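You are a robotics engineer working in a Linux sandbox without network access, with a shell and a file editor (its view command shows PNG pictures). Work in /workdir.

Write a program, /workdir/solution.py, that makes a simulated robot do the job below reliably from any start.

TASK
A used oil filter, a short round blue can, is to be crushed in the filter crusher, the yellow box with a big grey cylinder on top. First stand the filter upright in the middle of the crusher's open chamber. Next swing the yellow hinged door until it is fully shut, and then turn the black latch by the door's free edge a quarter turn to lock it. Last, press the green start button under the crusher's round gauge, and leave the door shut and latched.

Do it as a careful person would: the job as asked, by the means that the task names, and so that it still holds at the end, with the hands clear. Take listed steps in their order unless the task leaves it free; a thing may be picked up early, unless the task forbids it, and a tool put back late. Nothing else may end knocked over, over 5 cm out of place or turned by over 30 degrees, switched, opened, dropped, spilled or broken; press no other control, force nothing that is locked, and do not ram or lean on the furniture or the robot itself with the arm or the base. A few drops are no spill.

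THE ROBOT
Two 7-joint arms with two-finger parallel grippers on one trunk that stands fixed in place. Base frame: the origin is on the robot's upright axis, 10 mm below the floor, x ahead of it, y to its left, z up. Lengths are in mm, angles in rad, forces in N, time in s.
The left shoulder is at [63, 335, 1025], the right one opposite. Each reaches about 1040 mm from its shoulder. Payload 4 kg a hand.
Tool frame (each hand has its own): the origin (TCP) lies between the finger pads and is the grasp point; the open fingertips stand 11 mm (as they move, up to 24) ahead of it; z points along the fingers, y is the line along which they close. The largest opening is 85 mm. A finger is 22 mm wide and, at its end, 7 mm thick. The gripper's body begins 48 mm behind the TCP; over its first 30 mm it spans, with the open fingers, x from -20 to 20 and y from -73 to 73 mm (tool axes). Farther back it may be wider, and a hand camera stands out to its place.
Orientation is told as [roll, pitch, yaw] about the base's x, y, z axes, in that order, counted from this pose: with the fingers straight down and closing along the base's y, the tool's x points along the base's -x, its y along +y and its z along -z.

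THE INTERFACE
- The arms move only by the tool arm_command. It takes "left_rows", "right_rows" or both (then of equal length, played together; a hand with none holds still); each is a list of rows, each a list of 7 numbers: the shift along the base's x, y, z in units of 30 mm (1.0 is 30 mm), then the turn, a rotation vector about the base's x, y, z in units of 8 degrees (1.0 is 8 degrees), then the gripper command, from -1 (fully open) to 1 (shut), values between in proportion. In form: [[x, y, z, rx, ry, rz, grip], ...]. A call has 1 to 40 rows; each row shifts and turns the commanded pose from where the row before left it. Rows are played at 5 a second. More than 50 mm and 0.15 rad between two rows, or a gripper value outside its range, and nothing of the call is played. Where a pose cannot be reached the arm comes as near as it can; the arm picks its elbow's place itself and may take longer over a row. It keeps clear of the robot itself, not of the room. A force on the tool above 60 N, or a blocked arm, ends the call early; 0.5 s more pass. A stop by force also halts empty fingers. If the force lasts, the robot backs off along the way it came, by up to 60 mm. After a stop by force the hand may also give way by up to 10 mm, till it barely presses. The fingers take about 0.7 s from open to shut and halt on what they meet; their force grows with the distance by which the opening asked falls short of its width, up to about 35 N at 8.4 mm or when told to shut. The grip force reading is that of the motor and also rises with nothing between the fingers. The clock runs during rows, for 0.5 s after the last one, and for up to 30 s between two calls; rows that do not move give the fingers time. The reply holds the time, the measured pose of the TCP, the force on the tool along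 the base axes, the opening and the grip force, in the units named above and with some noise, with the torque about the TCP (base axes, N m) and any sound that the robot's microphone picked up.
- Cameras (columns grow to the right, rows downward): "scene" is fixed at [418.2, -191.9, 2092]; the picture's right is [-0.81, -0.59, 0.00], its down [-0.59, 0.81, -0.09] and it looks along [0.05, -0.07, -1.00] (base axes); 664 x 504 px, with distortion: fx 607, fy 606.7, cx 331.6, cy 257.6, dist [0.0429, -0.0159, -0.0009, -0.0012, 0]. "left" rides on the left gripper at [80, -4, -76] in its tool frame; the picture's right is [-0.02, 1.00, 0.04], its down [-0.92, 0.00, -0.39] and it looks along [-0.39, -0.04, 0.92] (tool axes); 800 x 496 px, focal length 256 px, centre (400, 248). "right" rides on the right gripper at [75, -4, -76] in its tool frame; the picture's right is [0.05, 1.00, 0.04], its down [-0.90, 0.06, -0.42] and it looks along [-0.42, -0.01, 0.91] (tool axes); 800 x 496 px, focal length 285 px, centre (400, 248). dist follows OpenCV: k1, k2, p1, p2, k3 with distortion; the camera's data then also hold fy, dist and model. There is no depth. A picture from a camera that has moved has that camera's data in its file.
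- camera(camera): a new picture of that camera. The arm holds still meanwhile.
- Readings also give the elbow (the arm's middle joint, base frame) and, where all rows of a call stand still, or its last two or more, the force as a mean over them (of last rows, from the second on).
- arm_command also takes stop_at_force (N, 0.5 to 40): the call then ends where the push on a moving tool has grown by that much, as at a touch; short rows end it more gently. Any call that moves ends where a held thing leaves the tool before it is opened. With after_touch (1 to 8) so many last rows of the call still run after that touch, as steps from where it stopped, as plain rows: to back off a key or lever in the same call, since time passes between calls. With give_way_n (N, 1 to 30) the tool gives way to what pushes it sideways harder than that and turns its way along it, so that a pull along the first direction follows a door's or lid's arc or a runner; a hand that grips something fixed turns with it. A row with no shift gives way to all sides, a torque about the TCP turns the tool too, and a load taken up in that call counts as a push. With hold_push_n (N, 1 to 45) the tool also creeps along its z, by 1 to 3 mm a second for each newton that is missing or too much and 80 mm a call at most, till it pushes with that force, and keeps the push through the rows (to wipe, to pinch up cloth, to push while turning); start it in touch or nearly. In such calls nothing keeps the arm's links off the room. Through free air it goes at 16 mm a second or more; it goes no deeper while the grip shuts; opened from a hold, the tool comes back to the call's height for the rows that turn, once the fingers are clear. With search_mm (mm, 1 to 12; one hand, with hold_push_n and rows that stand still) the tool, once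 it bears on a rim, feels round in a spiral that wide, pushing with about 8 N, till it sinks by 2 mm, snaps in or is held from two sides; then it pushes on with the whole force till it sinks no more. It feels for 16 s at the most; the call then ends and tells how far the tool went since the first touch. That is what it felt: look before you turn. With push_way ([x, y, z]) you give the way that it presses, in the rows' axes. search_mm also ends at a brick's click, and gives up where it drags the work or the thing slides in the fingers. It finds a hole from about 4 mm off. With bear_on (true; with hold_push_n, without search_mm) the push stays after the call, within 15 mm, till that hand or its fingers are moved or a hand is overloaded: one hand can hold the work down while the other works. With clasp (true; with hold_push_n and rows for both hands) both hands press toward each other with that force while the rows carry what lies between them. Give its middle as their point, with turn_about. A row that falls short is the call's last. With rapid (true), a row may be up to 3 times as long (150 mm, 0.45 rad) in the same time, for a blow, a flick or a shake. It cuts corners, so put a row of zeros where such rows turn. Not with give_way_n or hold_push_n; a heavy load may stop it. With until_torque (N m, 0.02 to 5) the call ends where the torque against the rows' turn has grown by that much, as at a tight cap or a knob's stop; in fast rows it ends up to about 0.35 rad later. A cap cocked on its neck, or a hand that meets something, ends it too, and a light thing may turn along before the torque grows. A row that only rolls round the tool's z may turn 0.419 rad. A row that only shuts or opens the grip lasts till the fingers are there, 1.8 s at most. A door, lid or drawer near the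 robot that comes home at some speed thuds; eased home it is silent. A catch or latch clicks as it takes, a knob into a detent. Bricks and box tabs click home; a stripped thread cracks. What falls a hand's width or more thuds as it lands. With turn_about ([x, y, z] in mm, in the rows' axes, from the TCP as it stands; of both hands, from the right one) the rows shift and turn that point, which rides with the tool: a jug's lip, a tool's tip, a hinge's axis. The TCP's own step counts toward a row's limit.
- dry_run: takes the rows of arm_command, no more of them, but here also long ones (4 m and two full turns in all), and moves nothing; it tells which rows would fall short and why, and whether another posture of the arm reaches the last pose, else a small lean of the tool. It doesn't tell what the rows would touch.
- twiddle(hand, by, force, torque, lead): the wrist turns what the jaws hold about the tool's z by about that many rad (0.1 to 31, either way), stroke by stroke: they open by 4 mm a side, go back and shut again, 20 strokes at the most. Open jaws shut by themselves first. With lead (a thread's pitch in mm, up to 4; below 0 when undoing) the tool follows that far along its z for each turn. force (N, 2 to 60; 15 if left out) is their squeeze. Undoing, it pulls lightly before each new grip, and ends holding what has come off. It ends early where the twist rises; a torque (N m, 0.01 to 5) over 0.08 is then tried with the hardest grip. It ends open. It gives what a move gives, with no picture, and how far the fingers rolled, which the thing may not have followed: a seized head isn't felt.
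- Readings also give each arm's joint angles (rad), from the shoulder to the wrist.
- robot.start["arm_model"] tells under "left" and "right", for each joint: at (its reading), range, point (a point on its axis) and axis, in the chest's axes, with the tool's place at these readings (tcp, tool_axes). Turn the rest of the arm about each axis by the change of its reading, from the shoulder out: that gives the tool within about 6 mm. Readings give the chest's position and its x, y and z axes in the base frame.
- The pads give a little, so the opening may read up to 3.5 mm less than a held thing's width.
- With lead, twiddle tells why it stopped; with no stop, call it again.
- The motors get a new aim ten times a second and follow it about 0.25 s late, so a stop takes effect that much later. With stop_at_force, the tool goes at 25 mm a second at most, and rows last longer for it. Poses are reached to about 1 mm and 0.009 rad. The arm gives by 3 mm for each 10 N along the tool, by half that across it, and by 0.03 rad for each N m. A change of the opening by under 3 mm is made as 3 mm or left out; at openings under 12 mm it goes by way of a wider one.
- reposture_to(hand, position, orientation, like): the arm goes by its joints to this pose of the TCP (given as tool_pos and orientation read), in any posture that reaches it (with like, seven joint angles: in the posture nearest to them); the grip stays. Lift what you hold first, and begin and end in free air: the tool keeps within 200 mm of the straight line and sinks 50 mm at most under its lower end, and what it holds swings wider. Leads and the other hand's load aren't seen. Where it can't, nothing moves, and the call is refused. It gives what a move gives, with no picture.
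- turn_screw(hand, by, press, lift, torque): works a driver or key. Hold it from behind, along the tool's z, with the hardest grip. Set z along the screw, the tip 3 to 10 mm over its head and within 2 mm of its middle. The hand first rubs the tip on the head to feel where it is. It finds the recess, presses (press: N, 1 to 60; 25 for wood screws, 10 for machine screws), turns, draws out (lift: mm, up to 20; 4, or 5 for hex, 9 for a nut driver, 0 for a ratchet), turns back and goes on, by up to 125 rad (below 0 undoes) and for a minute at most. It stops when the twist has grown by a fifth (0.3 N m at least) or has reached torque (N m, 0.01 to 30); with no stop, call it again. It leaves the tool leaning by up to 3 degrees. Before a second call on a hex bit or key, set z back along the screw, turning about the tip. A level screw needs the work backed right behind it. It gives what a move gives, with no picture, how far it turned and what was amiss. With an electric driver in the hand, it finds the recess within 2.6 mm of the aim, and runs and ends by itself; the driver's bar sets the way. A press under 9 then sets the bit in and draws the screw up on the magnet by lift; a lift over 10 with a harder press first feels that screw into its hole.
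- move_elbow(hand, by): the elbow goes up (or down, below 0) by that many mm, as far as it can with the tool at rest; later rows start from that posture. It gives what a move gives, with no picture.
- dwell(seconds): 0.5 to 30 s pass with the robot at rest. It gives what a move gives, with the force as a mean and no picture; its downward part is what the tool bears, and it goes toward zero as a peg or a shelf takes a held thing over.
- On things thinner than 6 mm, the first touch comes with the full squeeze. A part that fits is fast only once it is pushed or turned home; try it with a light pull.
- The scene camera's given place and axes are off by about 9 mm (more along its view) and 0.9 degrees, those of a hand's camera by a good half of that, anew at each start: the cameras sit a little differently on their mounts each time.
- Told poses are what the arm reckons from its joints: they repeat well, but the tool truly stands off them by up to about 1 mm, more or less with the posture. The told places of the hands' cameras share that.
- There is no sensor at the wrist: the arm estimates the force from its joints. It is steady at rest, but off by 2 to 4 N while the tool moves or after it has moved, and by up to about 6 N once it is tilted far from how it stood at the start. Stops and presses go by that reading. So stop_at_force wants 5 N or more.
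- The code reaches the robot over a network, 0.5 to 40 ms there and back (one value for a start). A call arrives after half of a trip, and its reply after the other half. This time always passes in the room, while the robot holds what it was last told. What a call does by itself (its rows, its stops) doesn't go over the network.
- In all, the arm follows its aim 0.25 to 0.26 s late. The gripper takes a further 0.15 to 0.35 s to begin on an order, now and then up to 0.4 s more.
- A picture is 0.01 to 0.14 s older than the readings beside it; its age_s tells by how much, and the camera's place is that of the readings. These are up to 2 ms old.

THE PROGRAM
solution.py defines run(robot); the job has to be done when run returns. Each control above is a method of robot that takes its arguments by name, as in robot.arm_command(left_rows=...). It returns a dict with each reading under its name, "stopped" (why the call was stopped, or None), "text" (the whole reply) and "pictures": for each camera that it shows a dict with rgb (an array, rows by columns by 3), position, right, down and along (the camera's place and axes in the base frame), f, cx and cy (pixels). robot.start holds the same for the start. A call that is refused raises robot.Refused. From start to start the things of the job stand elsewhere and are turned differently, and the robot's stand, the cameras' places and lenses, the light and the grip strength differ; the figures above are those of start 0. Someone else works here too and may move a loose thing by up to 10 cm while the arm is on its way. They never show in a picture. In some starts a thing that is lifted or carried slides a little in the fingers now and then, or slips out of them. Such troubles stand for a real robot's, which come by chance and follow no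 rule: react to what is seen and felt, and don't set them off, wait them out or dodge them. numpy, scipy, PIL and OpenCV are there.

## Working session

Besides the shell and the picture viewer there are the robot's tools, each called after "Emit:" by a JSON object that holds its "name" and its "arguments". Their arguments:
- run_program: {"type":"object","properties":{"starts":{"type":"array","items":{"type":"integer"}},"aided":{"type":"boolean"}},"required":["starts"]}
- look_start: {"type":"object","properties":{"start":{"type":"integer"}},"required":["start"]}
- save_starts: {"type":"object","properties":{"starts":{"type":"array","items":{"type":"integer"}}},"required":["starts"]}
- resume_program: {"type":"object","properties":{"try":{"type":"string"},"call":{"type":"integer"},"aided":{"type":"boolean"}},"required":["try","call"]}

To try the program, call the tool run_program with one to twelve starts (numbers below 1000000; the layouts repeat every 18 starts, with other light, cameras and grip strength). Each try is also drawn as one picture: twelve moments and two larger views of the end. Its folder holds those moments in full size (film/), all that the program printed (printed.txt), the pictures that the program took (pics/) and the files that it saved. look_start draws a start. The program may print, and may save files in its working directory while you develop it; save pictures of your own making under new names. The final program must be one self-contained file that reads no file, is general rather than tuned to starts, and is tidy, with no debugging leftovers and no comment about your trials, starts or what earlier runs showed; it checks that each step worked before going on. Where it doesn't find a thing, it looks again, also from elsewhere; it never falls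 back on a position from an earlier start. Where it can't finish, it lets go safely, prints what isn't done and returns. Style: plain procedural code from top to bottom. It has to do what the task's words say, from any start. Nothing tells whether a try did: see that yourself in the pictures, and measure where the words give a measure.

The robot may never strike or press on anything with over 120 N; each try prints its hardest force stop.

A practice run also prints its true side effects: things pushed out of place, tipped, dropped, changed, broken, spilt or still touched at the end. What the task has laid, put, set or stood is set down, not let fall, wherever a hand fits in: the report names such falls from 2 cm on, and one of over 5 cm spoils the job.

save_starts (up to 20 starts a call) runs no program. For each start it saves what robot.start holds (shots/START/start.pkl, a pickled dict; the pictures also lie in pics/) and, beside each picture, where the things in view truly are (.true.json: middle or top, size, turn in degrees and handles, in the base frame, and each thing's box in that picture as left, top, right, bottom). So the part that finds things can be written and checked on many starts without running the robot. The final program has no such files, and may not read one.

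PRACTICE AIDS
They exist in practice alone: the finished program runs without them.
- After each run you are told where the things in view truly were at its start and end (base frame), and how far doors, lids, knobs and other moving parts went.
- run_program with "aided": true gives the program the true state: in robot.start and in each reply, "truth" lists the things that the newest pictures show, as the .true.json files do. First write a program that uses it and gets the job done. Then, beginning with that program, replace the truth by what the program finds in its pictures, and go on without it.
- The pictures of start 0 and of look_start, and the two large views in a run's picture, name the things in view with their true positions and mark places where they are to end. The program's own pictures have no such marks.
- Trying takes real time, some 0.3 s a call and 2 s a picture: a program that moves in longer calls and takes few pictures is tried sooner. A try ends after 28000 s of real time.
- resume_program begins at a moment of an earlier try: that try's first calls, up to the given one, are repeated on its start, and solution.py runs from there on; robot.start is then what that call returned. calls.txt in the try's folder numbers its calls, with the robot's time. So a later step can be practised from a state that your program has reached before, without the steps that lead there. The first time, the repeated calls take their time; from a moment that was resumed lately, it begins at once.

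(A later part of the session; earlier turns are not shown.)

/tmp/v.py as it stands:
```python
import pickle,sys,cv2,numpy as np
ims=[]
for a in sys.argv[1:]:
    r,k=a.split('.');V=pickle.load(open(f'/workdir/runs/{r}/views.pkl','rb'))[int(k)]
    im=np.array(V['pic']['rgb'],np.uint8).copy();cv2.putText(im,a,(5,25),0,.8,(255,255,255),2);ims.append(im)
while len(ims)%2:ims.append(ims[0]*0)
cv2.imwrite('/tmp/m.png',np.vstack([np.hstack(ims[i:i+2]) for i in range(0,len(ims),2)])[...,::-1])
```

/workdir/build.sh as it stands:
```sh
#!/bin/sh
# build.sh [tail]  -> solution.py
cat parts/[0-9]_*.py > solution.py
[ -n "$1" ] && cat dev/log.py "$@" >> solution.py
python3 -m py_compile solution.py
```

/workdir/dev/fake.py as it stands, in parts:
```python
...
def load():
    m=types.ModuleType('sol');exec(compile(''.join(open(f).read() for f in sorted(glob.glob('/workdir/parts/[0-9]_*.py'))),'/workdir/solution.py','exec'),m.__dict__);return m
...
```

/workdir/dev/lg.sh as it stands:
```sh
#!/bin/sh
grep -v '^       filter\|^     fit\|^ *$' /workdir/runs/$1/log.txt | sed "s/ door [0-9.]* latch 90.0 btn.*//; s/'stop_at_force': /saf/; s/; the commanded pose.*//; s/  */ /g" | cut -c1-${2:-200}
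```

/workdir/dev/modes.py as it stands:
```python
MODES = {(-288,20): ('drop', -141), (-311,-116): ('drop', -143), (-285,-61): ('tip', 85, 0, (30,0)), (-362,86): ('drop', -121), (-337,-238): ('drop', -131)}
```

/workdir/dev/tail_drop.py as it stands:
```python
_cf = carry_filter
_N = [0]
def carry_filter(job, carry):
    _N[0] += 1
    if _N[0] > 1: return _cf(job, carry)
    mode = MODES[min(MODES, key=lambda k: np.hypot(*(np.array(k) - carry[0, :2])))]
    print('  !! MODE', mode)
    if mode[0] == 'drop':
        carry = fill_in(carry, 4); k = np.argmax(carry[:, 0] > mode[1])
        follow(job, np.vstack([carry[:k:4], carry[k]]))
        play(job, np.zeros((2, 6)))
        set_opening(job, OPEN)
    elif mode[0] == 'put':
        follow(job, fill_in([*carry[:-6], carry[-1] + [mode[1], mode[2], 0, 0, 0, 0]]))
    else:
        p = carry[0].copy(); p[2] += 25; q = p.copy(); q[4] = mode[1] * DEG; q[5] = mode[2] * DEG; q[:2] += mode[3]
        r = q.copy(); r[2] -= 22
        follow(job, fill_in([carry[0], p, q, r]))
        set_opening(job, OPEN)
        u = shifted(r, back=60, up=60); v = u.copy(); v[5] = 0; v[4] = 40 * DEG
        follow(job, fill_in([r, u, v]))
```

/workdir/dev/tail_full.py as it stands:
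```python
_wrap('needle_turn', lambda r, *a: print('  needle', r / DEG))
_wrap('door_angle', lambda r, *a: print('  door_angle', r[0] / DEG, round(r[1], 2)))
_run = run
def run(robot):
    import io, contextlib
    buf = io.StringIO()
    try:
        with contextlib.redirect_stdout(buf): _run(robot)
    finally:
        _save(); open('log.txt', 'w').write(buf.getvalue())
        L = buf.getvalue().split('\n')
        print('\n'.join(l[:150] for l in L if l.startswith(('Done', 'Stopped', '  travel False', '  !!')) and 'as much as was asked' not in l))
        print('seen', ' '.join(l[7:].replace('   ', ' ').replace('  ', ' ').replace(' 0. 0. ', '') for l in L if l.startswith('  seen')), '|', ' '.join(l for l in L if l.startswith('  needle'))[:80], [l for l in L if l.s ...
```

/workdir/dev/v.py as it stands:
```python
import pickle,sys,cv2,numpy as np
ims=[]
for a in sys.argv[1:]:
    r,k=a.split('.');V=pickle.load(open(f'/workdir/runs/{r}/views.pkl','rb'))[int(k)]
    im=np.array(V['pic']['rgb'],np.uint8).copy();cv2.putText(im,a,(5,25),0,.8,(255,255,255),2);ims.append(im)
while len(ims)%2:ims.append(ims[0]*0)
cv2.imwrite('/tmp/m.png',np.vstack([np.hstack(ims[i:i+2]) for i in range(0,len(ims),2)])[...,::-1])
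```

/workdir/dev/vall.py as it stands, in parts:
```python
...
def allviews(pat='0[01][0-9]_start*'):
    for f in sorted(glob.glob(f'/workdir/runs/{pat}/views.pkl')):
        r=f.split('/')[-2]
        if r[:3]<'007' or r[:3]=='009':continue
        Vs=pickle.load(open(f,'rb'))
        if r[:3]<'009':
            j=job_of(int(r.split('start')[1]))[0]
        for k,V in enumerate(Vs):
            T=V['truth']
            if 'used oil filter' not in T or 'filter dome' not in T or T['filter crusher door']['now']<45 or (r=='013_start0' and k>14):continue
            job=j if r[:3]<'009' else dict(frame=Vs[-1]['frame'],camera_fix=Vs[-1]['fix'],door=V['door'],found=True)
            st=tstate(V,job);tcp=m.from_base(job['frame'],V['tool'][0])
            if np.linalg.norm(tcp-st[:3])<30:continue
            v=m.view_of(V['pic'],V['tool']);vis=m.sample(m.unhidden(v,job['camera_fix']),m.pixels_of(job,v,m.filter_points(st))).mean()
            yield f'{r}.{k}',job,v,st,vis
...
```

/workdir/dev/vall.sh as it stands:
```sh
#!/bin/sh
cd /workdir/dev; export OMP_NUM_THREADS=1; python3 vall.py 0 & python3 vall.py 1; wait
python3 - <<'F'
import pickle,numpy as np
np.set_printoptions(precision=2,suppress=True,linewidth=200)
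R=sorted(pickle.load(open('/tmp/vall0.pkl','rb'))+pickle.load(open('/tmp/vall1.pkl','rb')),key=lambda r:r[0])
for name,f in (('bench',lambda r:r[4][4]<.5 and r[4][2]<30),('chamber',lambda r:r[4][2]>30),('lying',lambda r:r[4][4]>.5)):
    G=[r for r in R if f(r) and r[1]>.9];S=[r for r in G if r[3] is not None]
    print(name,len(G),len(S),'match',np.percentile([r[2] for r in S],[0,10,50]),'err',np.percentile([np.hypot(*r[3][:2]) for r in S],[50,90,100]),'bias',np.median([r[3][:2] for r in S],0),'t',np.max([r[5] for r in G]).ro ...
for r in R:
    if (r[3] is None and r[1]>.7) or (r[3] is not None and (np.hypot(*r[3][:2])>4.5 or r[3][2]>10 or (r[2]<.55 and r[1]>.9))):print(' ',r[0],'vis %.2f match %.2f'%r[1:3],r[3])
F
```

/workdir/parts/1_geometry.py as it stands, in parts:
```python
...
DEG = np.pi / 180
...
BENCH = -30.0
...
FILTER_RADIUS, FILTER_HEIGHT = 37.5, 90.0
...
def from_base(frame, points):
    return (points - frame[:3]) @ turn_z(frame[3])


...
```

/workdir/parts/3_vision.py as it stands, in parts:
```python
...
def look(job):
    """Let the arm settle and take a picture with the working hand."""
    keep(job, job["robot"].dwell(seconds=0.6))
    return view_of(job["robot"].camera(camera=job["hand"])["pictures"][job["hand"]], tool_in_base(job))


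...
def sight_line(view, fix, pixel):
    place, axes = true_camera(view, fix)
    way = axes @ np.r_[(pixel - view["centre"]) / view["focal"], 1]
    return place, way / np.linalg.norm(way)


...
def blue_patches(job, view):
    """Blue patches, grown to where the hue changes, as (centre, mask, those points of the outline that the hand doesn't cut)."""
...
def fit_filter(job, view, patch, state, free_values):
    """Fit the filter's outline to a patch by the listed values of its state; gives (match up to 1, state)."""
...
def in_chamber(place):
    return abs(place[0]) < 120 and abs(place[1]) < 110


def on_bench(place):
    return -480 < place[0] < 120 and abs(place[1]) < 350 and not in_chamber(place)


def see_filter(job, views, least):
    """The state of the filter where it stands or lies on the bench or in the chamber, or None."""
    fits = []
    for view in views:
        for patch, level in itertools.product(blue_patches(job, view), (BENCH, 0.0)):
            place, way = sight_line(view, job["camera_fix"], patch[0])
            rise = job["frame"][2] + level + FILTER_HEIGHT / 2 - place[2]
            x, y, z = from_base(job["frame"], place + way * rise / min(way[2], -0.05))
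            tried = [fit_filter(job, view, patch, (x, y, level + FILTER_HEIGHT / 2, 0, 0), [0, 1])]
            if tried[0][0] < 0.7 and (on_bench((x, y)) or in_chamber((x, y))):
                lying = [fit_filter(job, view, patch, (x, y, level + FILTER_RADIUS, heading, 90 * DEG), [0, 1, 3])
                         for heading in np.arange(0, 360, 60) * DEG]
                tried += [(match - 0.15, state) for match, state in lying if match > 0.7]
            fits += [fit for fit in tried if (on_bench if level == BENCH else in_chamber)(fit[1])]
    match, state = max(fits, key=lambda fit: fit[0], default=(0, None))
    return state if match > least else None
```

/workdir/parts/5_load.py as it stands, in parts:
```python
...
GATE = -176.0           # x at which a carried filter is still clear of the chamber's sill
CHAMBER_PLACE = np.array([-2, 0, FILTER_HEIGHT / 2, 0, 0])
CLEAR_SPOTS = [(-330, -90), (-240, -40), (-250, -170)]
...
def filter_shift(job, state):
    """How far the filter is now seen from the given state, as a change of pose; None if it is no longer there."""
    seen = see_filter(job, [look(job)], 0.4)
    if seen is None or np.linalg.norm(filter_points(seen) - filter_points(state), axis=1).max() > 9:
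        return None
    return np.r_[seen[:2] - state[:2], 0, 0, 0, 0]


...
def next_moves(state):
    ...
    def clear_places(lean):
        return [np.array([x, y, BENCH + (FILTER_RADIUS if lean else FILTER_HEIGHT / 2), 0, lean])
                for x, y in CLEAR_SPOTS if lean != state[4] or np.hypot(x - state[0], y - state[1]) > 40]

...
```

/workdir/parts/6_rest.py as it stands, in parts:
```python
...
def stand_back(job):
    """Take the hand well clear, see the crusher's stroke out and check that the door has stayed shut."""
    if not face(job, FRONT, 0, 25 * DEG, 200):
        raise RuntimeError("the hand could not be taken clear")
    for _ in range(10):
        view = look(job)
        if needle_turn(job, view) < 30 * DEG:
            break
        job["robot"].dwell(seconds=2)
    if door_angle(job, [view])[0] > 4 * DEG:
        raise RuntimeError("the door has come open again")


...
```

Emit:
{"name": "run_program", "arguments": {"starts": [10,7,1,5,13], "aided": true}}

```text
start 10: the program ran to its end; ended at 256 s after 148 calls; force stops 0; side effects: old filter tipped; picture: runs/015_start10/film.png
truly, at the start (base frame, mm): used oil filter middle [645.0, -119.0, 900.0], turned -61.0 degrees; filter crusher chamber top [924.0, -33.0, 905.0], turned -85.0 degrees; filter crusher door middle [659.0, 54.0, 997.0], turned to 94.4 degrees (shut 0.0, open 110.0); filter crusher door latch middle [780.0, -174.0, 1096.0], turned to 90.0 degrees (shut 0.0, open 90.0); filter crusher start button middle [811.0, -199.0, 945.0], slid to -0.0 (shut 0.0, open 5.0); filter dome middle [645.0, -119.0, 939.0], slid to 0.0 (shut 0.0, open 38.0)
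truly, at the end (base frame, mm): used oil filter middle [588.0, -152.0, 912.0], turned -84.0 degrees; filter crusher door middle [659.0, 54.0, 997.0], turned to 94.4 degrees (shut 0.0, open 110.0); filter dome middle [627.0, -148.0, 912.0], slid to 0.0 (shut 0.0, open 38.0)
truly, parts that move: filter crusher door turns from 0 (shut) to 110 (open) degrees: 94.4 at the start, 94.4 to 94.4 on the way, 94.4 at the end; filter crusher door latch turns from 0 (shut) to 90 (open) degrees: 90 at the start, 90 to 90 on the way, 90 at the end; filter crusher start button slides from 0 (shut) to 5 (open) mm: -0 at the start, -0 to -0 on the way, -0 at the end; filter dome slides from 0 (shut) to 38 (open) mm: 0 at the start, 0 to 0 on the way, 0 at the end; oil filter crusher gauge needle turns from 0 (shut) to 270 (open) degrees: -0 at the start, -0 to -0 on the way, -0 at the end; crusher ram slides from 0 (shut) to 85 (open) mm: 0.1 at the start, 0.1 to 0.1 on the way, 0.1 at the end
DE ('tip', 85, 0, (30, 0))
  !! 125.5 ['right hand out of reach, approached as far as the arm can: row 10 (row 10: joint 6 at its end (1 is at the shoulder); short by 15.0 mm an
  !! 139.8 ['right hand out of reach, approached as far as the arm can: row 10 (row 10: joint 6 at its end (1 is at the shoulder); short by 8.0 mm and
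  !! 154.4 ['right hand out of reach, approached as far as the arm can: row 10 (row 10: joint 6 at its end (1 is at the shoulder); short by 8.0 mm and
  !! 168.6 ['right hand out of reach, approached as far as the arm can: row 10 (row 10: joint 6 at its end (1 is at the shoulder); short by 8.0 mm and
  !! 183.0 ['right hand out of reach, approached as far as the arm can: row 10 (row 10: joint 6 at its end (1 is at the shoulder); short by 8.0 mm and
  !! 197.5 ['right hand out of reach, approached as far as the arm can: row 10 (row 10: joint 6 at its end (1 is at the shoulder); short by 8.0 mm and
  !! 211.7 ['right hand out of reach, approached as far as the arm can: row 10 (row 10: joint 6 at its end (1 is at the shoulder); short by 8.0 mm and
  !! 226.3 ['right hand out of reach, approached as far as the arm can: row 10 (row 10: joint 6 at its end (1 is at the shoulder); short by 7.0 mm and
  !! 241.2 ['right hand out of reach, approached as far as the arm can: row 11 (row 11: joint 6 at its end (1 is at the shoulder); short by 7.0 mm and
  !! 255.3 ['right hand out of reach, approached as far as the arm can: row 10 (row 10: joint 6 at its end (1 is at the shoulder); short by 8.0 mm and
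Stopped: the filter would not stay in the middle of the chamber. Not done: stand the filter in the chamber; shut the door; lock the latch; press the s
seen [-285.3 -60.6 15.  0.  0. ] [-285.4 -60.8 15.  0.  0. ] [-285.4 -61.1 15.  0.  0. ] [-243.7 -61.3 7.5 -0.  1.6] [-242.6 -60.5 7.5 0.  1.6] [-242.6 -60.9 7.5 0.  1.6] [-326.3 -88.1 7.5 0.  1.6] [-325.2 -88.2 7.5 0.  1.6] None [-325.7 -88.4 7.5 0.  1.6] [-325.2 -88.7 7.5 0.  1.6] None [-325.2 -88.6 7.5 6.3 1.6] [-324.9 -88.4 7.5 0.  1.6] None [-325. -88.7 7.5 0.  1.6] [-325. -88.9 7.5 -0.  1.6] None [-324.9 -88.8 7.5 0.  1.6] [-325. -88.4 7.5 0.  1.6] None [-325.2 -88.8 7.5 0.  1.6] [-325.2 -88.7 7.5 0.  1.6] None [-325. -88.8 7.5 0.  1.6] [-325.3 -88.4 7.5 0.  1.6] None [-325. -88.7 7.5 0.  1.6] [-325. -88.4 7.5 0.  1.6] None [-325.1 -88.8 7.5 6.3 1.6] [-324.9 -88.5 7.5 -0.  1.6] None [-324.9 -88.5 7.5 0.  1.6] [-324.6 -88.5 7.5 0.  1.6] None [-325. -88.6 7.5 6.3 1.6] |  ['  door_angle 94.0 0.4']

start 7: the program ran to its end; ended at 417 s after 260 calls; force stops 0; side effects: none; picture: runs/015_start7/film.png
truly, at the start (base frame, mm): used oil filter middle [326.0, -541.0, 896.0], turned -124.0 degrees; filter crusher chamber top [496.0, -774.0, 901.0], turned -140.0 degrees; filter crusher door middle [416.0, -506.0, 994.0], turned to 95.6 degrees (shut 0.0, open 110.0); filter crusher door latch middle [298.0, -738.0, 1093.0], turned to 90.0 degrees (shut 0.0, open 90.0); filter crusher start button middle [295.0, -778.0, 941.0], slid to -0.0 (shut 0.0, open 5.0); filter dome middle [326.0, -541.0, 936.0], slid to 0.0 (shut 0.0, open 38.0); oil filter crusher gauge needle middle [289.0, -762.0, 1015.0], turned to -0.0 degrees (shut 0.0, open 270.0); crusher ram middle [496.0, -774.0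, 1083.0], slid to 0.1 (shut 0.0, open 85.0)
truly, at the end (base frame, mm): used oil filter middle [407.0, -648.0, 911.0], turned -144.0 degrees; filter crusher chamber top [496.0, -774.0, 901.0], turned -140.0 degrees; filter crusher door middle [416.0, -506.0, 994.0], turned to 95.6 degrees (shut 0.0, open 110.0); filter crusher door latch middle [298.0, -738.0, 1093.0], turned to 90.0 degrees (shut 0.0, open 90.0); filter crusher start button middle [295.0, -778.0, 941.0], slid to -0.0 (shut 0.0, open 5.0); filter dome middle [395.0, -634.0, 946.0], slid to 0.0 (shut 0.0, open 38.0); crusher ram middle [496.0, -774.0, 1083.0], slid to 0.1 (shut 0.0, open 85.0)
truly, parts that move: filter crusher door turns from 0 (shut) to 110 (open) degrees: 95.6 at the start, 95.6 to 95.6 on the way, 95.6 at the end; filter crusher door latch turns from 0 (shut) to 90 (open) degrees: 90 at the start, 90 to 90 on the way, 90 at the end; filter crusher start button slides from 0 (shut) to 5 (open) mm: -0 at the start, -0 to -0 on the way, -0 at the end; filter dome slides from 0 (shut) to 38 (open) mm: 0 at the start, 0 to 0 on the way, 0 at the end; oil filter crusher gauge needle turns from 0 (shut) to 270 (open) degrees: -0 at the start, -0 to -0 on the way, -0 at the end; crusher ram slides from 0 (shut) to 85 (open) mm: 0.1 at the start, 0.1 to 0.1 on the way, 0.1 at the end
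  !! MODE ('drop', -141)
Stopped: the filter would not stay in the middle of the chamber. Not done: stand the filter in the chamber; shut the door; lock the latch; press the s
seen [-287.4 22.2 15.  0.  0. ] [-288.6 22.4 15.  0.  0. ] [-288.5 22.2 15.  0.  0. ] None [-171.3 17.7 15.  0.  0. ] None None [-168.1 17.3 15.  0.  0. ] None None [-168.8 16.9 15.  0.  0. ] None None [-168.4 17.4 15.  0.  0. ] [-170.5 23.8 15.  0.  0. ] None None None None None [-170. 16. 15. 0. 0.] [-169.8 24.4 15.  0.  0. ] None None None None None [-169.1 15.7 15.  0.  0. ] None None [-168.4 17.2 15.  0.  0. ] [-170.1 24. 15.  0.  0. ] None None None None None [-170. 16. 15. 0. 0.] None None [-168.6 17.7 15.  0.  0. ] [-170.3 23.4 15.  0.  0. ] None None None None None [-170.5 16.7 15.  0.  0. ] None None [-168.2 17.5 15.  0.  0. ] None None |  ['  door_angle 95.25 0.38']

start 1: the program ran to its end; ended at 196 s after 98 calls; force stops 0; side effects: none; picture: runs/015_start1/film.png
truly, at the start (base frame, mm): used oil filter middle [577.0, -226.0, 897.0], turned -66.0 degrees; filter crusher chamber top [890.0, -115.0, 902.0], turned -91.0 degrees; filter crusher door middle [638.0, 16.0, 994.0], turned to 102.4 degrees (shut 0.0, open 110.0); filter crusher door latch middle [732.0, -239.0, 1093.0], turned to 90.0 degrees (shut 0.0, open 90.0); filter crusher start button middle [760.0, -267.0, 942.0], slid to -0.0 (shut 0.0, open 5.0); filter dome middle [577.0, -226.0, 936.0], slid to 0.0 (shut 0.0, open 38.0)
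truly, at the end (base frame, mm): used oil filter middle [890.0, -114.0, 927.0], turned -43.0 degrees; filter crusher chamber top [890.0, -115.0, 902.0], turned -91.0 degrees; filter crusher door middle [757.0, -116.0, 994.0], turned to -0.0 degrees (shut 0.0, open 110.0); filter crusher door latch middle [733.0, -234.0, 1088.0], turned to -0.0 degrees (shut 0.0, open 90.0); filter crusher start button middle [760.0, -267.0, 942.0], slid to -0.0 (shut 0.0, open 5.0); oil filter crusher gauge needle middle [744.0, -261.0, 1016.0], turned to 0.0 degrees (shut 0.0, open 270.0); filter dome middle [890.0, -114.0, 928.0], slid to 38.0 (shut 0.0, open 38.0)
truly, parts that move: filter crusher door turns from 0 (shut) to 110 (open) degrees: 102.4 at the start, 0 to 102.4 on the way, -0 at the end; filter crusher door latch turns from 0 (shut) to 90 (open) degrees: 90 at the start, -0 to 90 on the way, -0 at the end; filter crusher start button slides from 0 (shut) to 5 (open) mm: -0 at the start, -0 to 3.7 on the way, -0 at the end; filter dome slides from 0 (shut) to 38 (open) mm: 0 at the start, 0 to 38 on the way, 38 at the end; oil filter crusher gauge needle turns from 0 (shut) to 270 (open) degrees: -0 at the start, -0 to 168 on the way, 0 at the end; crusher ram slides from 0 (shut) to 85 (open) mm: 0.1 at the start, 0.1 to 79.6 on the way, 0.1 at the end
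  !! MODE ('drop', -143)
  !! 143.0 ['heard: click']
Done: the filter is in the chamber, the door is shut and latched, and the crusher was started.
seen [-312.6 -116.1 15.  0.  0. ] [-311.2 -115.9 15.  0.  0. ] [-311.3 -115.6 15.  0.  0. ] [-181.8 10.5 15.  0.  0. ] [-182.5 10.9 15.  0.  0. ] [-182.3 11.2 15.  0.  0. ] [ 0.8 1.2 45.] |   needle 165.0   needle 0.0 ['  door_angle -1.25 0.46']

start 5: the program ran to its end; ended at 298 s after 137 calls; force stops 0; side effects: none; picture: runs/015_start5/film.png
truly, at the start (base frame, mm): used oil filter middle [510.0, 38.0, 906.0], turned -163.0 degrees; filter crusher chamber top [875.0, -35.0, 911.0], turned -88.0 degrees; filter crusher door middle [619.0, 96.0, 1003.0], turned to 108.7 degrees (shut 0.0, open 110.0); filter crusher door latch middle [723.0, -167.0, 1102.0], turned to 90.0 degrees (shut 0.0, open 90.0); filter crusher start button middle [753.0, -194.0, 951.0], slid to -0.0 (shut 0.0, open 5.0); filter dome middle [510.0, 38.0, 945.0], slid to 0.0 (shut 0.0, open 38.0)
truly, at the end (base frame, mm): used oil filter middle [872.0, -36.0, 936.0], turned 45.0 degrees; filter crusher chamber top [875.0, -35.0, 911.0], turned -88.0 degrees; filter crusher door middle [742.0, -43.0, 1003.0], turned to -0.0 degrees (shut 0.0, open 110.0); filter crusher door latch middle [723.0, -162.0, 1097.0], turned to 0.0 degrees (shut 0.0, open 90.0); filter crusher start button middle [753.0, -194.0, 951.0], slid to -0.0 (shut 0.0, open 5.0); oil filter crusher gauge needle middle [736.0, -189.0, 1025.0], turned to 0.0 degrees (shut 0.0, open 270.0); filter dome middle [872.0, -36.0, 937.0], slid to 38.0 (shut 0.0, open 38.0)
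truly, parts that move: filter crusher door turns from 0 (shut) to 110 (open) degrees: 108.7 at the start, 0 to 108.7 on the way, -0 at the end; filter crusher door latch turns from 0 (shut) to 90 (open) degrees: 90 at the start, -0 to 90 on the way, 0 at the end; filter crusher start button slides from 0 (shut) to 5 (open) mm: -0 at the start, -0 to 4.8 on the way, -0 at the end; filter dome slides from 0 (shut) to 38 (open) mm: 0 at the start, 0 to 38 on the way, 38 at the end; oil filter crusher gauge needle turns from 0 (shut) to 270 (open) degrees: -0 at the start, -0 to 168 on the way, 0 at the end; crusher ram slides from 0 (shut) to 85 (open) mm: 0.1 at the start, 0.1 to 79.6 on the way, 0.1 at the end
  !! MODE ('drop', -121)
  !! 244.2 ['heard: click']
Done: the filter is in the chamber, the door is shut and latched, and the crusher was started.
seen [-361.7 85.4 15.  0.  0. ] [-362.3 85.6 15.  0.  0. ] [-362.8 85.8 15.  0.  0. ] None [-188.1 10.1 7.5 3.2 1.6] [-189.8 9.4 7.5 3.2 1.6] None [-189.5 9.2 7.5 3.2 1.6] [-189.6 9.  7.5 3.1 1.6] [-191.  9.6 7.5 3.2 1.6] [-332.7 -86.4 15.  0.  0. ] [-332.6 -87. 15.  0.  0. ] [-332.4 -86.8 15.  0.  0. ] [-3.2 0.7 45.] |   needle 168.0   needle 0.0 ['  door_angle -0.75 0.46']

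start 13: the program ran to its end; ended at 239 s after 116 calls; force stops 0; side effects: none; picture: runs/015_start13/film.png
truly, at the start (base frame, mm): used oil filter middle [461.0, -413.0, 901.0], turned -152.0 degrees; filter crusher chamber top [821.0, -211.0, 906.0], turned -96.0 degrees; filter crusher door middle [582.0, -58.0, 998.0], turned to 103.0 degrees (shut 0.0, open 110.0); filter crusher door latch middle [654.0, -321.0, 1097.0], turned to 90.0 degrees (shut 0.0, open 90.0); filter crusher start button middle [679.0, -352.0, 946.0], slid to -0.0 (shut 0.0, open 5.0); filter dome middle [461.0, -413.0, 940.0], slid to 0.0 (shut 0.0, open 38.0); oil filter crusher gauge needle middle [664.0, -345.0, 1020.0], turned to -0.0 degrees (shut 0.0, open 270.0)
truly, at the end (base frame, mm): used oil filter middle [819.0, -210.0, 931.0], turned -148.0 degrees; filter crusher chamber top [821.0, -211.0, 906.0], turned -96.0 degrees; filter crusher door middle [688.0, -201.0, 998.0], turned to -0.0 degrees (shut 0.0, open 110.0); filter crusher door latch middle [654.0, -316.0, 1092.0], turned to -0.0 degrees (shut 0.0, open 90.0); filter crusher start button middle [679.0, -352.0, 946.0], slid to -0.0 (shut 0.0, open 5.0); oil filter crusher gauge needle middle [664.0, -345.0, 1020.0], turned to 0.0 degrees (shut 0.0, open 270.0); crusher ram middle [821.0, -211.0, 1087.0], slid to 0.1 (shut 0.0, open 85.0); filter dome middle [819.0, -210.0, 932.0], slid to 38.0 (shut 0.0, open 38.0)
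truly, parts that move: filter crusher door turns from 0 (shut) to 110 (open) degrees: 103 at the start, -0 to 103 on the way, -0 at the end; filter crusher door latch turns from 0 (shut) to 90 (open) degrees: 90 at the start, -0 to 90 on the way, -0 at the end; filter crusher start button slides from 0 (shut) to 5 (open) mm: -0 at the start, -0 to 5 on the way, -0 at the end; filter dome slides from 0 (shut) to 38 (open) mm: 0 at the start, 0 to 38 on the way, 38 at the end; oil filter crusher gauge needle turns from 0 (shut) to 270 (open) degrees: -0 at the start, -0 to 168 on the way, 0 at the end; crusher ram slides from 0 (shut) to 85 (open) mm: 0.1 at the start, 0.1 to 79.6 on the way, 0.1 at the end
  !! MODE ('drop', -131)
Done: the filter is in the chamber, the door is shut and latched, and the crusher was started.
seen [-337.9 -239. 15.  0.  0. ] [-338.5 -237.8 15.  0.  0. ] [-338.6 -237.8 15.  0.  0. ] None [-211. -7.9 7.5 3.2 1.6] [-211.5 -8.  7.5 3.2 1.6] [-211.4 -7.5 7.5 3.2 1.6] [-329.3 -86.1 15.  0.  0. ] [-329.3 -86.4 15.  0.  0. ] [-329.6 -86.4 15.  0.  0. ] [-3.3 2. 45.] |   needle 168.0   needle 0.0 ['  door_angle -0.75 0.53']
```

```bash
cd /workdir && dev/lg.sh 015_start10 250 | sed -n '38,56p'; dev/lg.sh 015_start5 200 | sed -n '24,40p'; python3 -c "
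import pickle;print(pickle.load(open('shots/0/start.pkl','rb'))['arm_model']['right']['range'])"; python3 dev/v.py 015_start10.10 015_start10.11 015_start7.7 015_start7.8 015_start5.9 015_start7.10
```

```text
 look 10 t 115.8 [-309.8 -87.9 146.9 -178.8 82. -178.8] q [ 0.2 0.9 -0.3 0.5 0.2 1.9 -0.3]
 seen [-325.2 -88.2 7.5 0. 1.6]
 play 8 {saf12} True t 120.8 [-310.4 -88. 48.3 -179.3 80. -179.4] w 85.1 F [ 0.4 -0.9 0.4] M [ 0.1 0. -0. ] | filter [-344.8 -87.9 7.2]
 look 11 t 121.9 [-310.5 -87.8 48.7 -179.3 80.1 -179.3] q [ 0.2 0.9 -0.3 0.7 0.2 1.7 -0.3]
 seen None
 !! 125.5 ['right hand out of reach, approached as far as the arm can: row 10 (row 10: joint 6 at its end (1 is at the shoulder); short by 15.0 mm and 0.0 rad)']
 play 11 {} False t 125.5 [-302.5 -87.9 158.4 -179.9 81.6 180. ] w 85.1 F [ 0.3 -0.8 0.1] M [ 0.1 0. -0. ] | filter [-344.8 -87.9 7.2]
 look 12 t 126.7 [-302.5 -88.1 158.7 -179.9 81.6 180. ] q [ 0.3 1. -0. 0.2 0. 2.1 -0.2]
 seen [-325.7 -88.4 7.5 0. 1.6]
 look 13 t 130.4 [-309.2 -90.5 146.8 170. 82.2 180. ] q [ 0.3 0.9 -0. 0.5 -0. 1.9 -0.4]
 seen [-325.2 -88.7 7.5 0. 1.6]
 play 8 {saf12} True t 135.5 [-310.8 -90.2 48.6 170.6 80.1 -179.3] w 85.1 F [ 0.6 -0.3 -0.2] M [-0. 0.1 0.1] | filter [-344.8 -87.9 7.2]
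 look 14 t 136.6 [-310.8 -90.2 49. 170.6 80.1 -179.3] q [ 0.3 0.9 -0. 0.8 -0. 1.6 -0.4]
 seen None
 !! 139.8 ['right hand out of reach, approached as far as the arm can: row 10 (row 10: joint 6 at its end (1 is at the shoulder); short by 8.0 mm and 0.0 rad)']
 play 11 {} False t 139.8 [-303.6 -91.5 166.2 170.8 81.9 -179.2] w 85.1 F [ 1.2 -0.7 1.2] M [ 0.2 0.2 -0. ] | filter [-344.8 -87.9 7.2]
 look 15 t 140.9 [-303.4 -91.9 166.5 171.5 82. -178.4] q [ 0.3 0.9 -0. 0.3 -0. 2.1 -0.4]
 seen [-325.2 -88.6 7.5 6.3 1.6]
 look 16 t 144.6 [-308.7 -89.6 146.5 171.5 82. -178.4] q [ 0.3 0.9 -0. 0.5 -0. 1.9 -0.4]
 look 7 t 92.2 [-259.6 -0.2 157.2 -0.1 35. 0. ] q [ 0.5 0.4 -0.3 1.8 -1.7 -0.7 1.4]
 seen [-188.1 10.1 7.5 3.2 1.6]
 look 8 t 111.6 [-217.8 9.7 142.6 -0.9 70.1 179.4] q [ 0.4 0.7 -0.3 0.9 0.4 1.3 2.5]
 seen [-189.8 9.4 7.5 3.2 1.6]
 play 8 {saf12} True t 117.5 [-213.7 9.7 45.8 0.1 64.9 180. ] w 85.1 F [ 0.6 -0.6 0.4] M [ 0.3 -0.1 0.1] | filter [-169.2 11.4 6.9]
 look 9 t 118.7 [-213.8 9.7 45.7 0.1 64.9 180. ] q [ 0.4 0.7 -0.2 1.3 0.5 0.9 2.3]
 seen None
 play 11 {} True t 122.0 [-237.1 10.1 180.9 0.3 69.9 180. ] w 85.1 F [-0.2 -0.2 0.4] M [ 0.2 -0.1 0. ] | filter [-169.2 11.4 6.9]
 look 10 t 123.2 [-236.9 9.6 180.9 -0.2 69.9 179.7] q [ 0.4 0.6 -0.3 0.9 0.4 1.3 2.5]
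 seen [-189.5 9.2 7.5 3.2 1.6]
 look 11 t 128.6 [-219.4 9.2 143. -0.2 69.9 179.7] q [ 0.4 0.7 -0.3 0.9 0.4 1.3 2.5]
 seen [-189.6 9. 7.5 3.1 1.6]
 play 8 {saf12} True t 133.6 [-214. 9.2 46. 0.1 65.2 180. ] w 85.1 F [-1.7 -0. 1.3] M [-0. -0.2 0.1] | filter [-169.2 11.4 6.9]
 look 12 t 134.7 [-214. 9. 46.4 0.1 65.2 180. ] q [ 0.4 0.7 -0.3 1.3 0.5 0.9 2.3]
 seen [-191. 9.6 7.5 3.2 1.6]
 play 3 {saf12} True t 138.0 [-196.1 8.8 8.2 0.1 65.2 180. ] w 85.1 F [-1.1 0.4 0.8] M [ 0. -0.1 0.1] | filter [-169.2 11.4 6.9]
 play 3 {} True t 139.9 [-196.2 9.1 8.3 0.2 65.2 180. ] w 74.5 F [-0.4 0.8 0.5] M [ 0. -0. 0.1] | filter [-169.2 10.4 6.9]
[[-3.05433, 3.05433], [-2.19911, 2.19911], [-3.05433, 3.05433], [0.03491, 2.53073], [-3.05433, 3.05433], [-2.04204, 2.04204], [-3.05433, 3.05433]]
```

View /tmp/m.png

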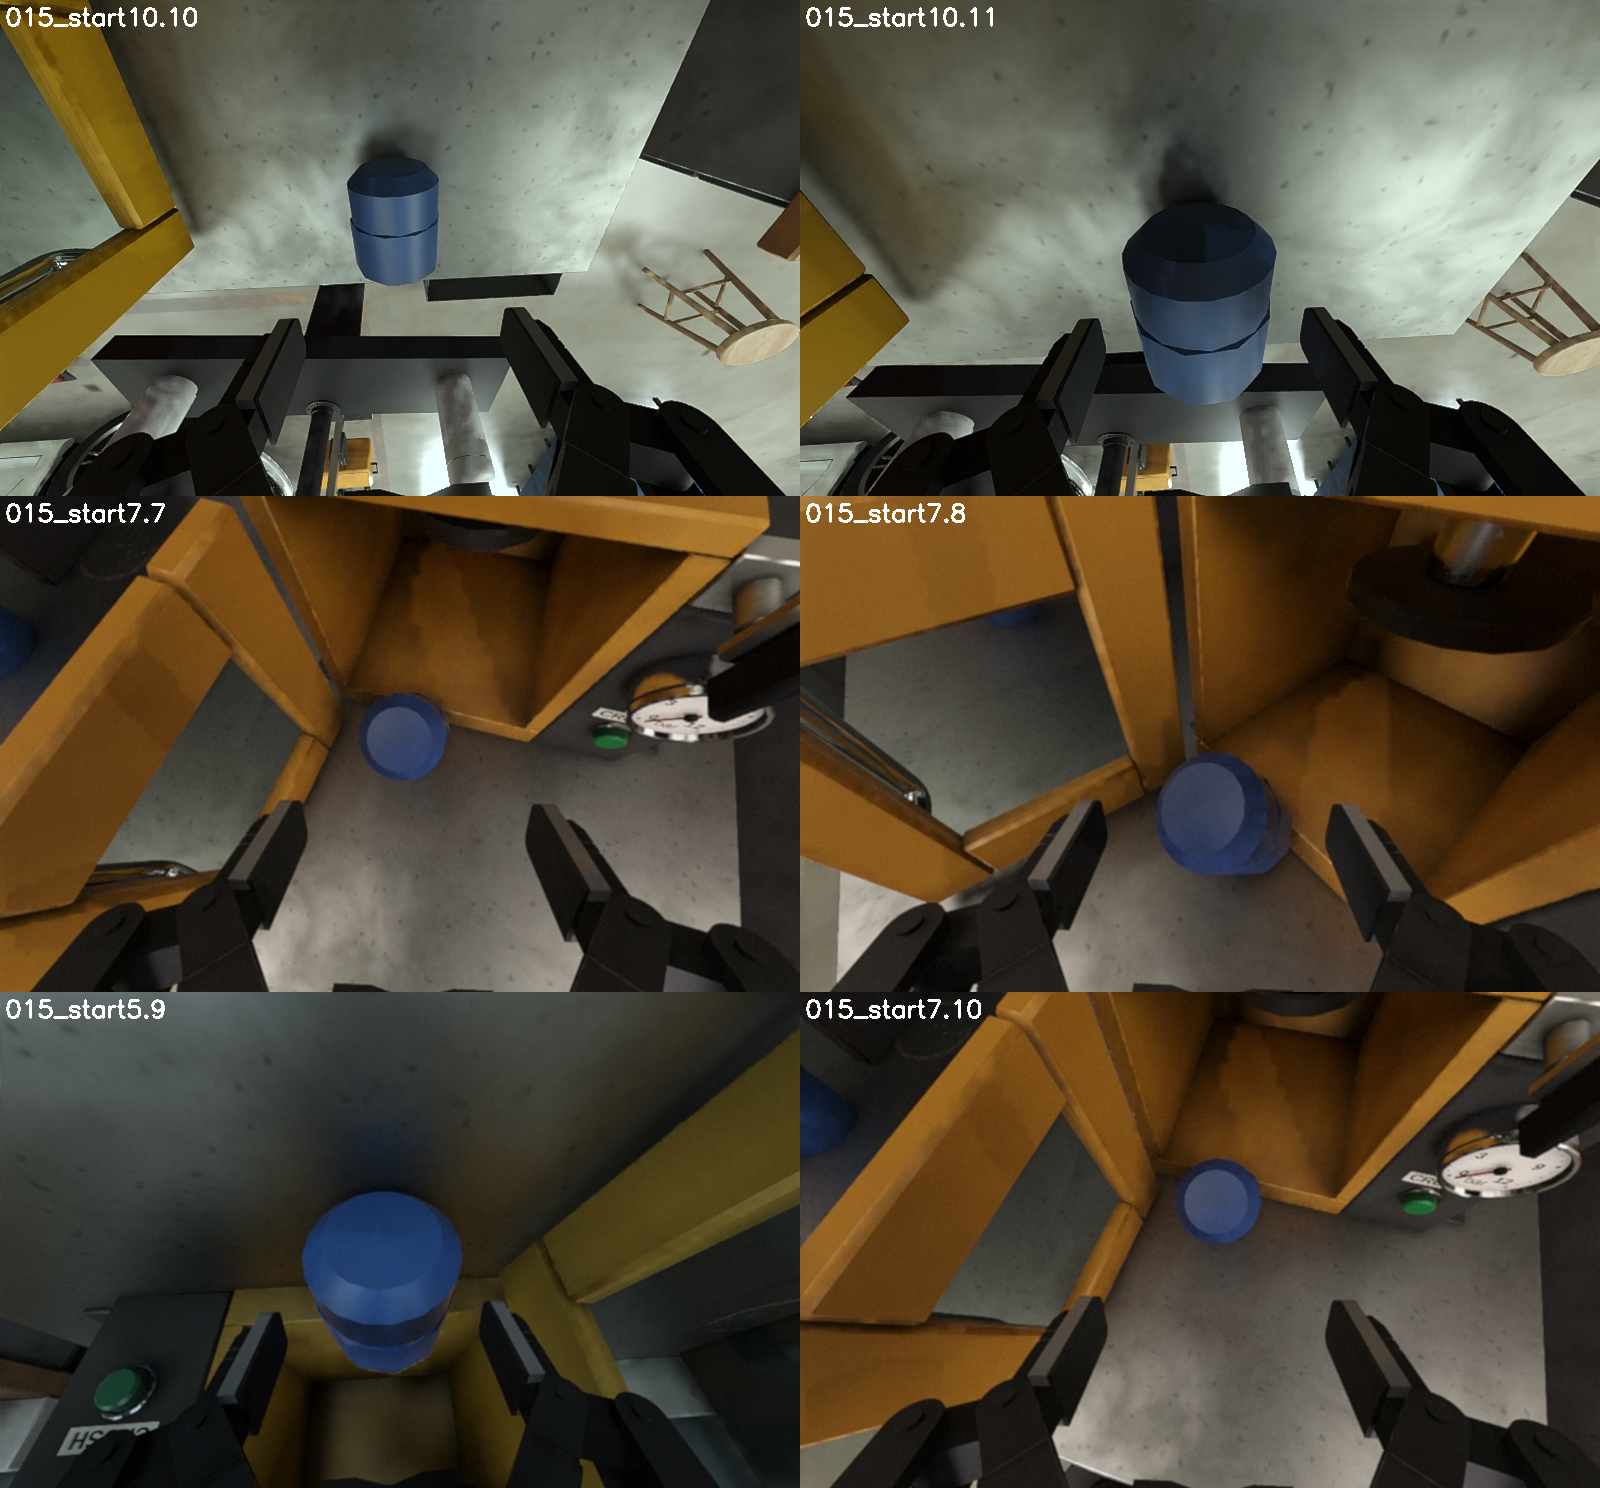

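```bash
cd /workdir && python3 - <<'E'
p='parts/3_vision.py';s=open(p).read()
a=s.index('def see_filter')
s=s[:a]+'''def resting(x, y, level, heading=0.0, lean=0.0):
    """The state of a filter that rests on a surface at the given level."""
    return np.array([x, y, level + FILTER_HEIGHT / 2 * np.cos(lean) + FILTER_RADIUS * np.sin(lean), heading, lean])


def best_fit(fits, least):
    match, state = max(fits, key=lambda fit: fit[0], default=(0, None))
    return state if match > least else None


def see_filter(job, views, least):
    """The state of the filter where it stands, leans or lies on the bench or in the chamber, or None."""
    fits = []
    for view in views:
        for patch, level in itertools.product(blue_patches(job, view), (BENCH, 0.0)):
            place, way = sight_line(view, job["camera_fix"], patch[0])
            rise = job["frame"][2] + level + FILTER_HEIGHT / 2 - place[2]
            x, y, _ = from_base(job["frame"], place + way * rise / min(way[2], -0.05))
            tried = [fit_filter(job, view, patch, resting(x, y, level), [0, 1])]
            if tried[0][0] < 0.75 and (on_bench((x, y)) or in_chamber((x, y))):
                fallen = [fit_filter(job, view, patch, resting(x, y, level, heading * DEG, lean * DEG), [0, 1, 3])
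                          for heading, lean in itertools.product(range(0, 360, 60), (30, 90))]
                tried += [(match - 0.15, state) for match, state in fallen if match > 0.72]
            fits += [fit for fit in tried if (on_bench if level == BENCH else in_chamber)(fit[1])]
    return best_fit(fits, least)
'''
open(p,'w').write(s)
p='parts/5_load.py';s=open(p).read()
s=s.replace("""    seen = see_filter(job, [look(job)], 0.4)
    if seen is None or""","""    view = look(job)
    seen = see_filter(job, [view], 0.65)
    if seen is None:
        seen = best_fit([fit_filter(job, view, patch, state, [0, 1]) for patch in blue_patches(job, view)], 0.25)
    if seen is None or""")
s=s.replace("CHAMBER_PLACE = np.array([-2, 0, FILTER_HEIGHT / 2, 0, 0])","CHAMBER_PLACE = resting(-1, 0, 0)")
s=s.replace("""        return [np.array([x, y, BENCH + (FILTER_RADIUS if lean else FILTER_HEIGHT / 2), 0, lean])
                for x, y in CLEAR_SPOTS if lean != state[4] or np.hypot(x - state[0], y - state[1]) > 40]""","""        return [resting(x, y, BENCH, 0, lean) for x, y in CLEAR_SPOTS
                if lean != state[4] or np.hypot(x - state[0], y - state[1]) > 40]""")
open(p,'w').write(s)
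E
sed -i "s/(r=='013_start0' and k>14)/(r in('013_start0','014_start10','015_start10','015_start7') and k>14)/" dev/vall.py; sed -i 's/\[4\]<.5/[4]<.3/; s/\[4\]>.5/[4]>.3/' dev/vall.sh; dev/vall.sh
```

```text
bench 149 149 match [0.47 0.93 0.97] err [0.82 1.72 3.57] bias [ 0.29 -0.13] t 1.1
chamber 29 27 match [0.58 0.61 0.83] err [1.18 2.45 4.4 ] bias [ 0.04 -0.01] t 1.0
lying 52 49 match [0.31 0.79 0.96] err [ 1.46  4.66 10.29] bias [-0.7  -0.29] t 2.0
  007_start3.3 vis 0.11 match 0.44 [ 4.95 -1.92  0.  ]
  007_start8.1 vis 1.00 match 0.47 [-2.92 -1.52  0.  ]
  008_start9.2 vis 0.06 match 0.40 [ 24.9  -68.94   0.  ]
  010_start1.10 vis 1.00 match 0.00 None
  010_start1.9 vis 1.00 match 0.00 None
  011_start8.1 vis 1.00 match 0.47 [-3.08 -1.2   0.  ]
  012_start13.1 vis 0.04 match 0.34 [-4.86 -1.59  0.  ]
  013_start0.13 vis 0.50 match 0.41 [ 6.58 -2.98 90.  ]
  013_start0.6 vis 0.25 match 0.33 [ 8.31 -7.13 90.  ]
  014_start0.6 vis 0.25 match 0.38 [ 9.18 -4.4  90.  ]
  015_start10.11 vis 1.00 match 0.00 None
  015_start10.14 vis 1.00 match 0.00 None
  015_start5.6 vis 0.50 match 0.35 [10.62 -1.65 90.  ]
  015_start5.9 vis 1.00 match 0.00 None
  015_start7.10 vis 1.00 match 0.96 [-0.59  6.33 14.99]
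  015_start7.11 vis 1.00 match 0.77 [ 0.22  4.57 10.34]
  015_start7.12 vis 1.00 match 0.77 [ 0.07  5.01 11.23]
  015_start7.13 vis 1.00 match 0.97 [-1.13  6.24 15.07]
  015_start7.6 vis 1.00 match 0.33 [-7.46  6.33 27.78]
  015_start7.9 vis 1.00 match 0.31 [-3.97  9.5  27.78]
```

```bash
cd /workdir && python3 - <<'E'
p='parts/3_vision.py';s=open(p).read()
s=s.replace("""                fallen = [fit_filter(job, view, patch, resting(x, y, level, heading * DEG, lean * DEG), [0, 1, 3])
                          for heading, lean in itertools.product(range(0, 360, 60), (30, 90))]
                tried += [(match - 0.15, state) for match, state in fallen if match > 0.72]
""","""                lying = [fit_filter(job, view, patch, resting(x, y, level, heading * DEG, 90 * DEG), [0, 1, 3])
                         for heading in range(0, 360, 60)]
                on_sill = [fit_filter(job, view, patch, resting(x, y, level, heading * DEG, lean * DEG), [0, 1])
                           for heading, lean in itertools.product((0, 180), (27, 37)) if -200 < x < -120]
                tried += [(match - 0.15, state) for match, state in lying + on_sill if match > 0.72]
""")
open(p,'w').write(s)
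E
dev/vall.sh | grep 'lying\|015'; ./build.sh dev/modes.py dev/tail_drop.py dev/tail_full.py
```

```text
lying 52 49 match [0.74 0.78 0.96] err [1.32 2.01 2.63] bias [-0.58 -0.36] t 1.2
  015_start10.11 vis 1.00 match 0.00 None
  015_start10.14 vis 1.00 match 0.00 None
  015_start5.6 vis 0.50 match 0.35 [10.62 -1.65 90.  ]
  015_start5.9 vis 1.00 match 0.00 None
```

Emit:
{"name": "run_program", "arguments": {"starts": [10,7], "aided": true}}

```text
start 10: the program ran to its end; ended at 263 s after 126 calls; force stops 0; side effects: none; picture: runs/016_start10/film.png
truly, at the start (base frame, mm): used oil filter middle [645.0, -119.0, 900.0], turned -61.0 degrees; filter crusher chamber top [924.0, -33.0, 905.0], turned -85.0 degrees; filter crusher door middle [659.0, 54.0, 997.0], turned to 94.4 degrees (shut 0.0, open 110.0); filter crusher door latch middle [780.0, -174.0, 1096.0], turned to 90.0 degrees (shut 0.0, open 90.0); filter crusher start button middle [811.0, -199.0, 945.0], slid to -0.0 (shut 0.0, open 5.0); filter dome middle [645.0, -119.0, 939.0], slid to 0.0 (shut 0.0, open 38.0)
truly, at the end (base frame, mm): used oil filter middle [923.0, -32.0, 930.0], turned -63.0 degrees; filter crusher chamber top [924.0, -33.0, 905.0], turned -85.0 degrees; filter crusher door middle [791.0, -49.0, 997.0], turned to -0.0 degrees (shut 0.0, open 110.0); filter crusher door latch middle [780.0, -168.0, 1091.0], turned to -0.0 degrees (shut 0.0, open 90.0); filter crusher start button middle [811.0, -199.0, 945.0], slid to -0.0 (shut 0.0, open 5.0); oil filter crusher gauge needle middle [794.0, -194.0, 1019.0], turned to 0.0 degrees (shut 0.0, open 270.0); filter dome middle [923.0, -32.0, 931.0], slid to 38.0 (shut 0.0, open 38.0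)
truly, parts that move: filter crusher door turns from 0 (shut) to 110 (open) degrees: 94.4 at the start, -0 to 94.4 on the way, -0 at the end; filter crusher door latch turns from 0 (shut) to 90 (open) degrees: 90 at the start, -0 to 90 on the way, -0 at the end; filter crusher start button slides from 0 (shut) to 5 (open) mm: -0 at the start, -0 to 5 on the way, -0 at the end; filter dome slides from 0 (shut) to 38 (open) mm: 0 at the start, 0 to 38 on the way, 38 at the end; oil filter crusher gauge needle turns from 0 (shut) to 270 (open) degrees: -0 at the start, -0 to 168 on the way, 0 at the end; crusher ram slides from 0 (shut) to 85 (open) mm: 0.1 at the start, 0.1 to 79.6 on the way, 0.1 at the end
  !! MODE ('tip', 85, 0, (30, 0))
Done: the filter is in the chamber, the door is shut and latched, and the crusher was started.
seen [-285.4 -60.6 15.  0.  0. ] [-285.5 -60.9 15.  0.  0. ] [-285.3 -61.1 15.  0.  0. ] [-243.2 -66.5 7.5 6.3 1.6] [-242.9 -66.5 7.5 -0.  1.6] [-242.5 -66.6 7.5 -0.  1.6] [-325.9 -90.  7.5 -0.  1.6] [-324.3 -90.2 7.5 -0.  1.6] None [-237.7 -38.6 15.  0.  0. ] [-237.9 -38.4 15.  0.  0. ] [-237.7 -38.3 15.  0.  0. ] [-1.7 2.1 45.] |   needle 168.0   needle 0.0 ['  door_angle -0.5 0.56']

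start 7: the program ran to its end; ended at 168 s after 96 calls; force stops 0; side effects: old filter tipped; picture: runs/016_start7/film.png
truly, at the start (base frame, mm): used oil filter middle [326.0, -541.0, 896.0], turned -124.0 degrees; filter crusher chamber top [496.0, -774.0, 901.0], turned -140.0 degrees; filter crusher door middle [416.0, -506.0, 994.0], turned to 95.6 degrees (shut 0.0, open 110.0); filter crusher door latch middle [298.0, -738.0, 1093.0], turned to 90.0 degrees (shut 0.0, open 90.0); filter crusher start button middle [295.0, -778.0, 941.0], slid to -0.0 (shut 0.0, open 5.0); filter dome middle [326.0, -541.0, 936.0], slid to 0.0 (shut 0.0, open 38.0); oil filter crusher gauge needle middle [289.0, -762.0, 1015.0], turned to -0.0 degrees (shut 0.0, open 270.0); crusher ram middle [496.0, -774.0, 1083.0], slid to 0.1 (shut 0.0, open 85.0)
truly, at the end (base frame, mm): used oil filter middle [395.0, -652.0, 915.0], turned -142.0 degrees; filter crusher door middle [416.0, -506.0, 994.0], turned to 95.6 degrees (shut 0.0, open 110.0); filter crusher door latch middle [298.0, -738.0, 1093.0], turned to 90.0 degrees (shut 0.0, open 90.0); filter crusher start button middle [295.0, -778.0, 941.0], slid to -0.0 (shut 0.0, open 5.0); filter dome middle [371.0, -644.0, 945.0], slid to 0.0 (shut 0.0, open 38.0); screenwash jug middle [815.0, -250.0, 941.0], turned 124.0 degrees
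truly, parts that move: filter crusher door turns from 0 (shut) to 110 (open) degrees: 95.6 at the start, 95.6 to 95.6 on the way, 95.6 at the end; filter crusher door latch turns from 0 (shut) to 90 (open) degrees: 90 at the start, 90 to 90 on the way, 90 at the end; filter crusher start button slides from 0 (shut) to 5 (open) mm: -0 at the start, -0 to -0 on the way, -0 at the end; filter dome slides from 0 (shut) to 38 (open) mm: 0 at the start, 0 to 0 on the way, 0 at the end; oil filter crusher gauge needle turns from 0 (shut) to 270 (open) degrees: -0 at the start, -0 to -0 on the way, -0 at the end; crusher ram slides from 0 (shut) to 85 (open) mm: 0.1 at the start, 0.1 to 0.1 on the way, 0.1 at the end
  !! MODE ('drop', -141)
Stopped: the filter is nowhere to be seen. Not done: stand the filter in the chamber; shut the door; lock the latch; press the start button; leave the
seen [-287.2 21.7 15.  0.  0. ] [-288.3 22.6 15.  0.  0. ] [-288. 22.3 15.  0.  0. ] None [-174.5 -6.6 15.  0.  0. ] None None None None None None None None None None |  ['  door_angle 95.25 0.39']
```

```bash
cd /workdir && sed -i 's/itertools.product((0, 180), (27, 37)) if -200 < x < -120/itertools.product((0, 155, 180, 205), (27, 39)) if -210 < x < -120/' parts/3_vision.py && dev/vall.sh | grep 'lying\|01[56]'; ./build.sh dev/modes.py dev/tail_drop.py dev/tail_full.py
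```

```text
lying 70 64 match [0.31 0.76 0.96] err [ 1.35  2.61 13.45] bias [-0.65 -0.44] t 1.0
  015_start10.11 vis 1.00 match 0.00 None
  015_start10.14 vis 1.00 match 0.00 None
  015_start5.6 vis 0.50 match 0.35 [10.62 -1.65 90.  ]
  015_start5.9 vis 1.00 match 0.00 None
  016_start10.11 vis 1.00 match 0.00 None
  016_start7.11 vis 1.00 match 0.35 [-2.53  1.78 40.14]
  016_start7.13 vis 1.00 match 0.00 None
  016_start7.14 vis 1.00 match 0.40 [-4.55 -7.54 40.14]
  016_start7.16 vis 1.00 match 0.31 [-3.19 -7.79 40.14]
  016_start7.17 vis 1.00 match 0.00 None
  016_start7.6 vis 0.93 match 0.41 [-12.33  -5.39  40.14]
  016_start7.7 vis 1.00 match 0.46 [-3.8  -2.56 40.14]
  016_start7.8 vis 1.00 match 0.77 [-3.8  -3.87 13.58]
```

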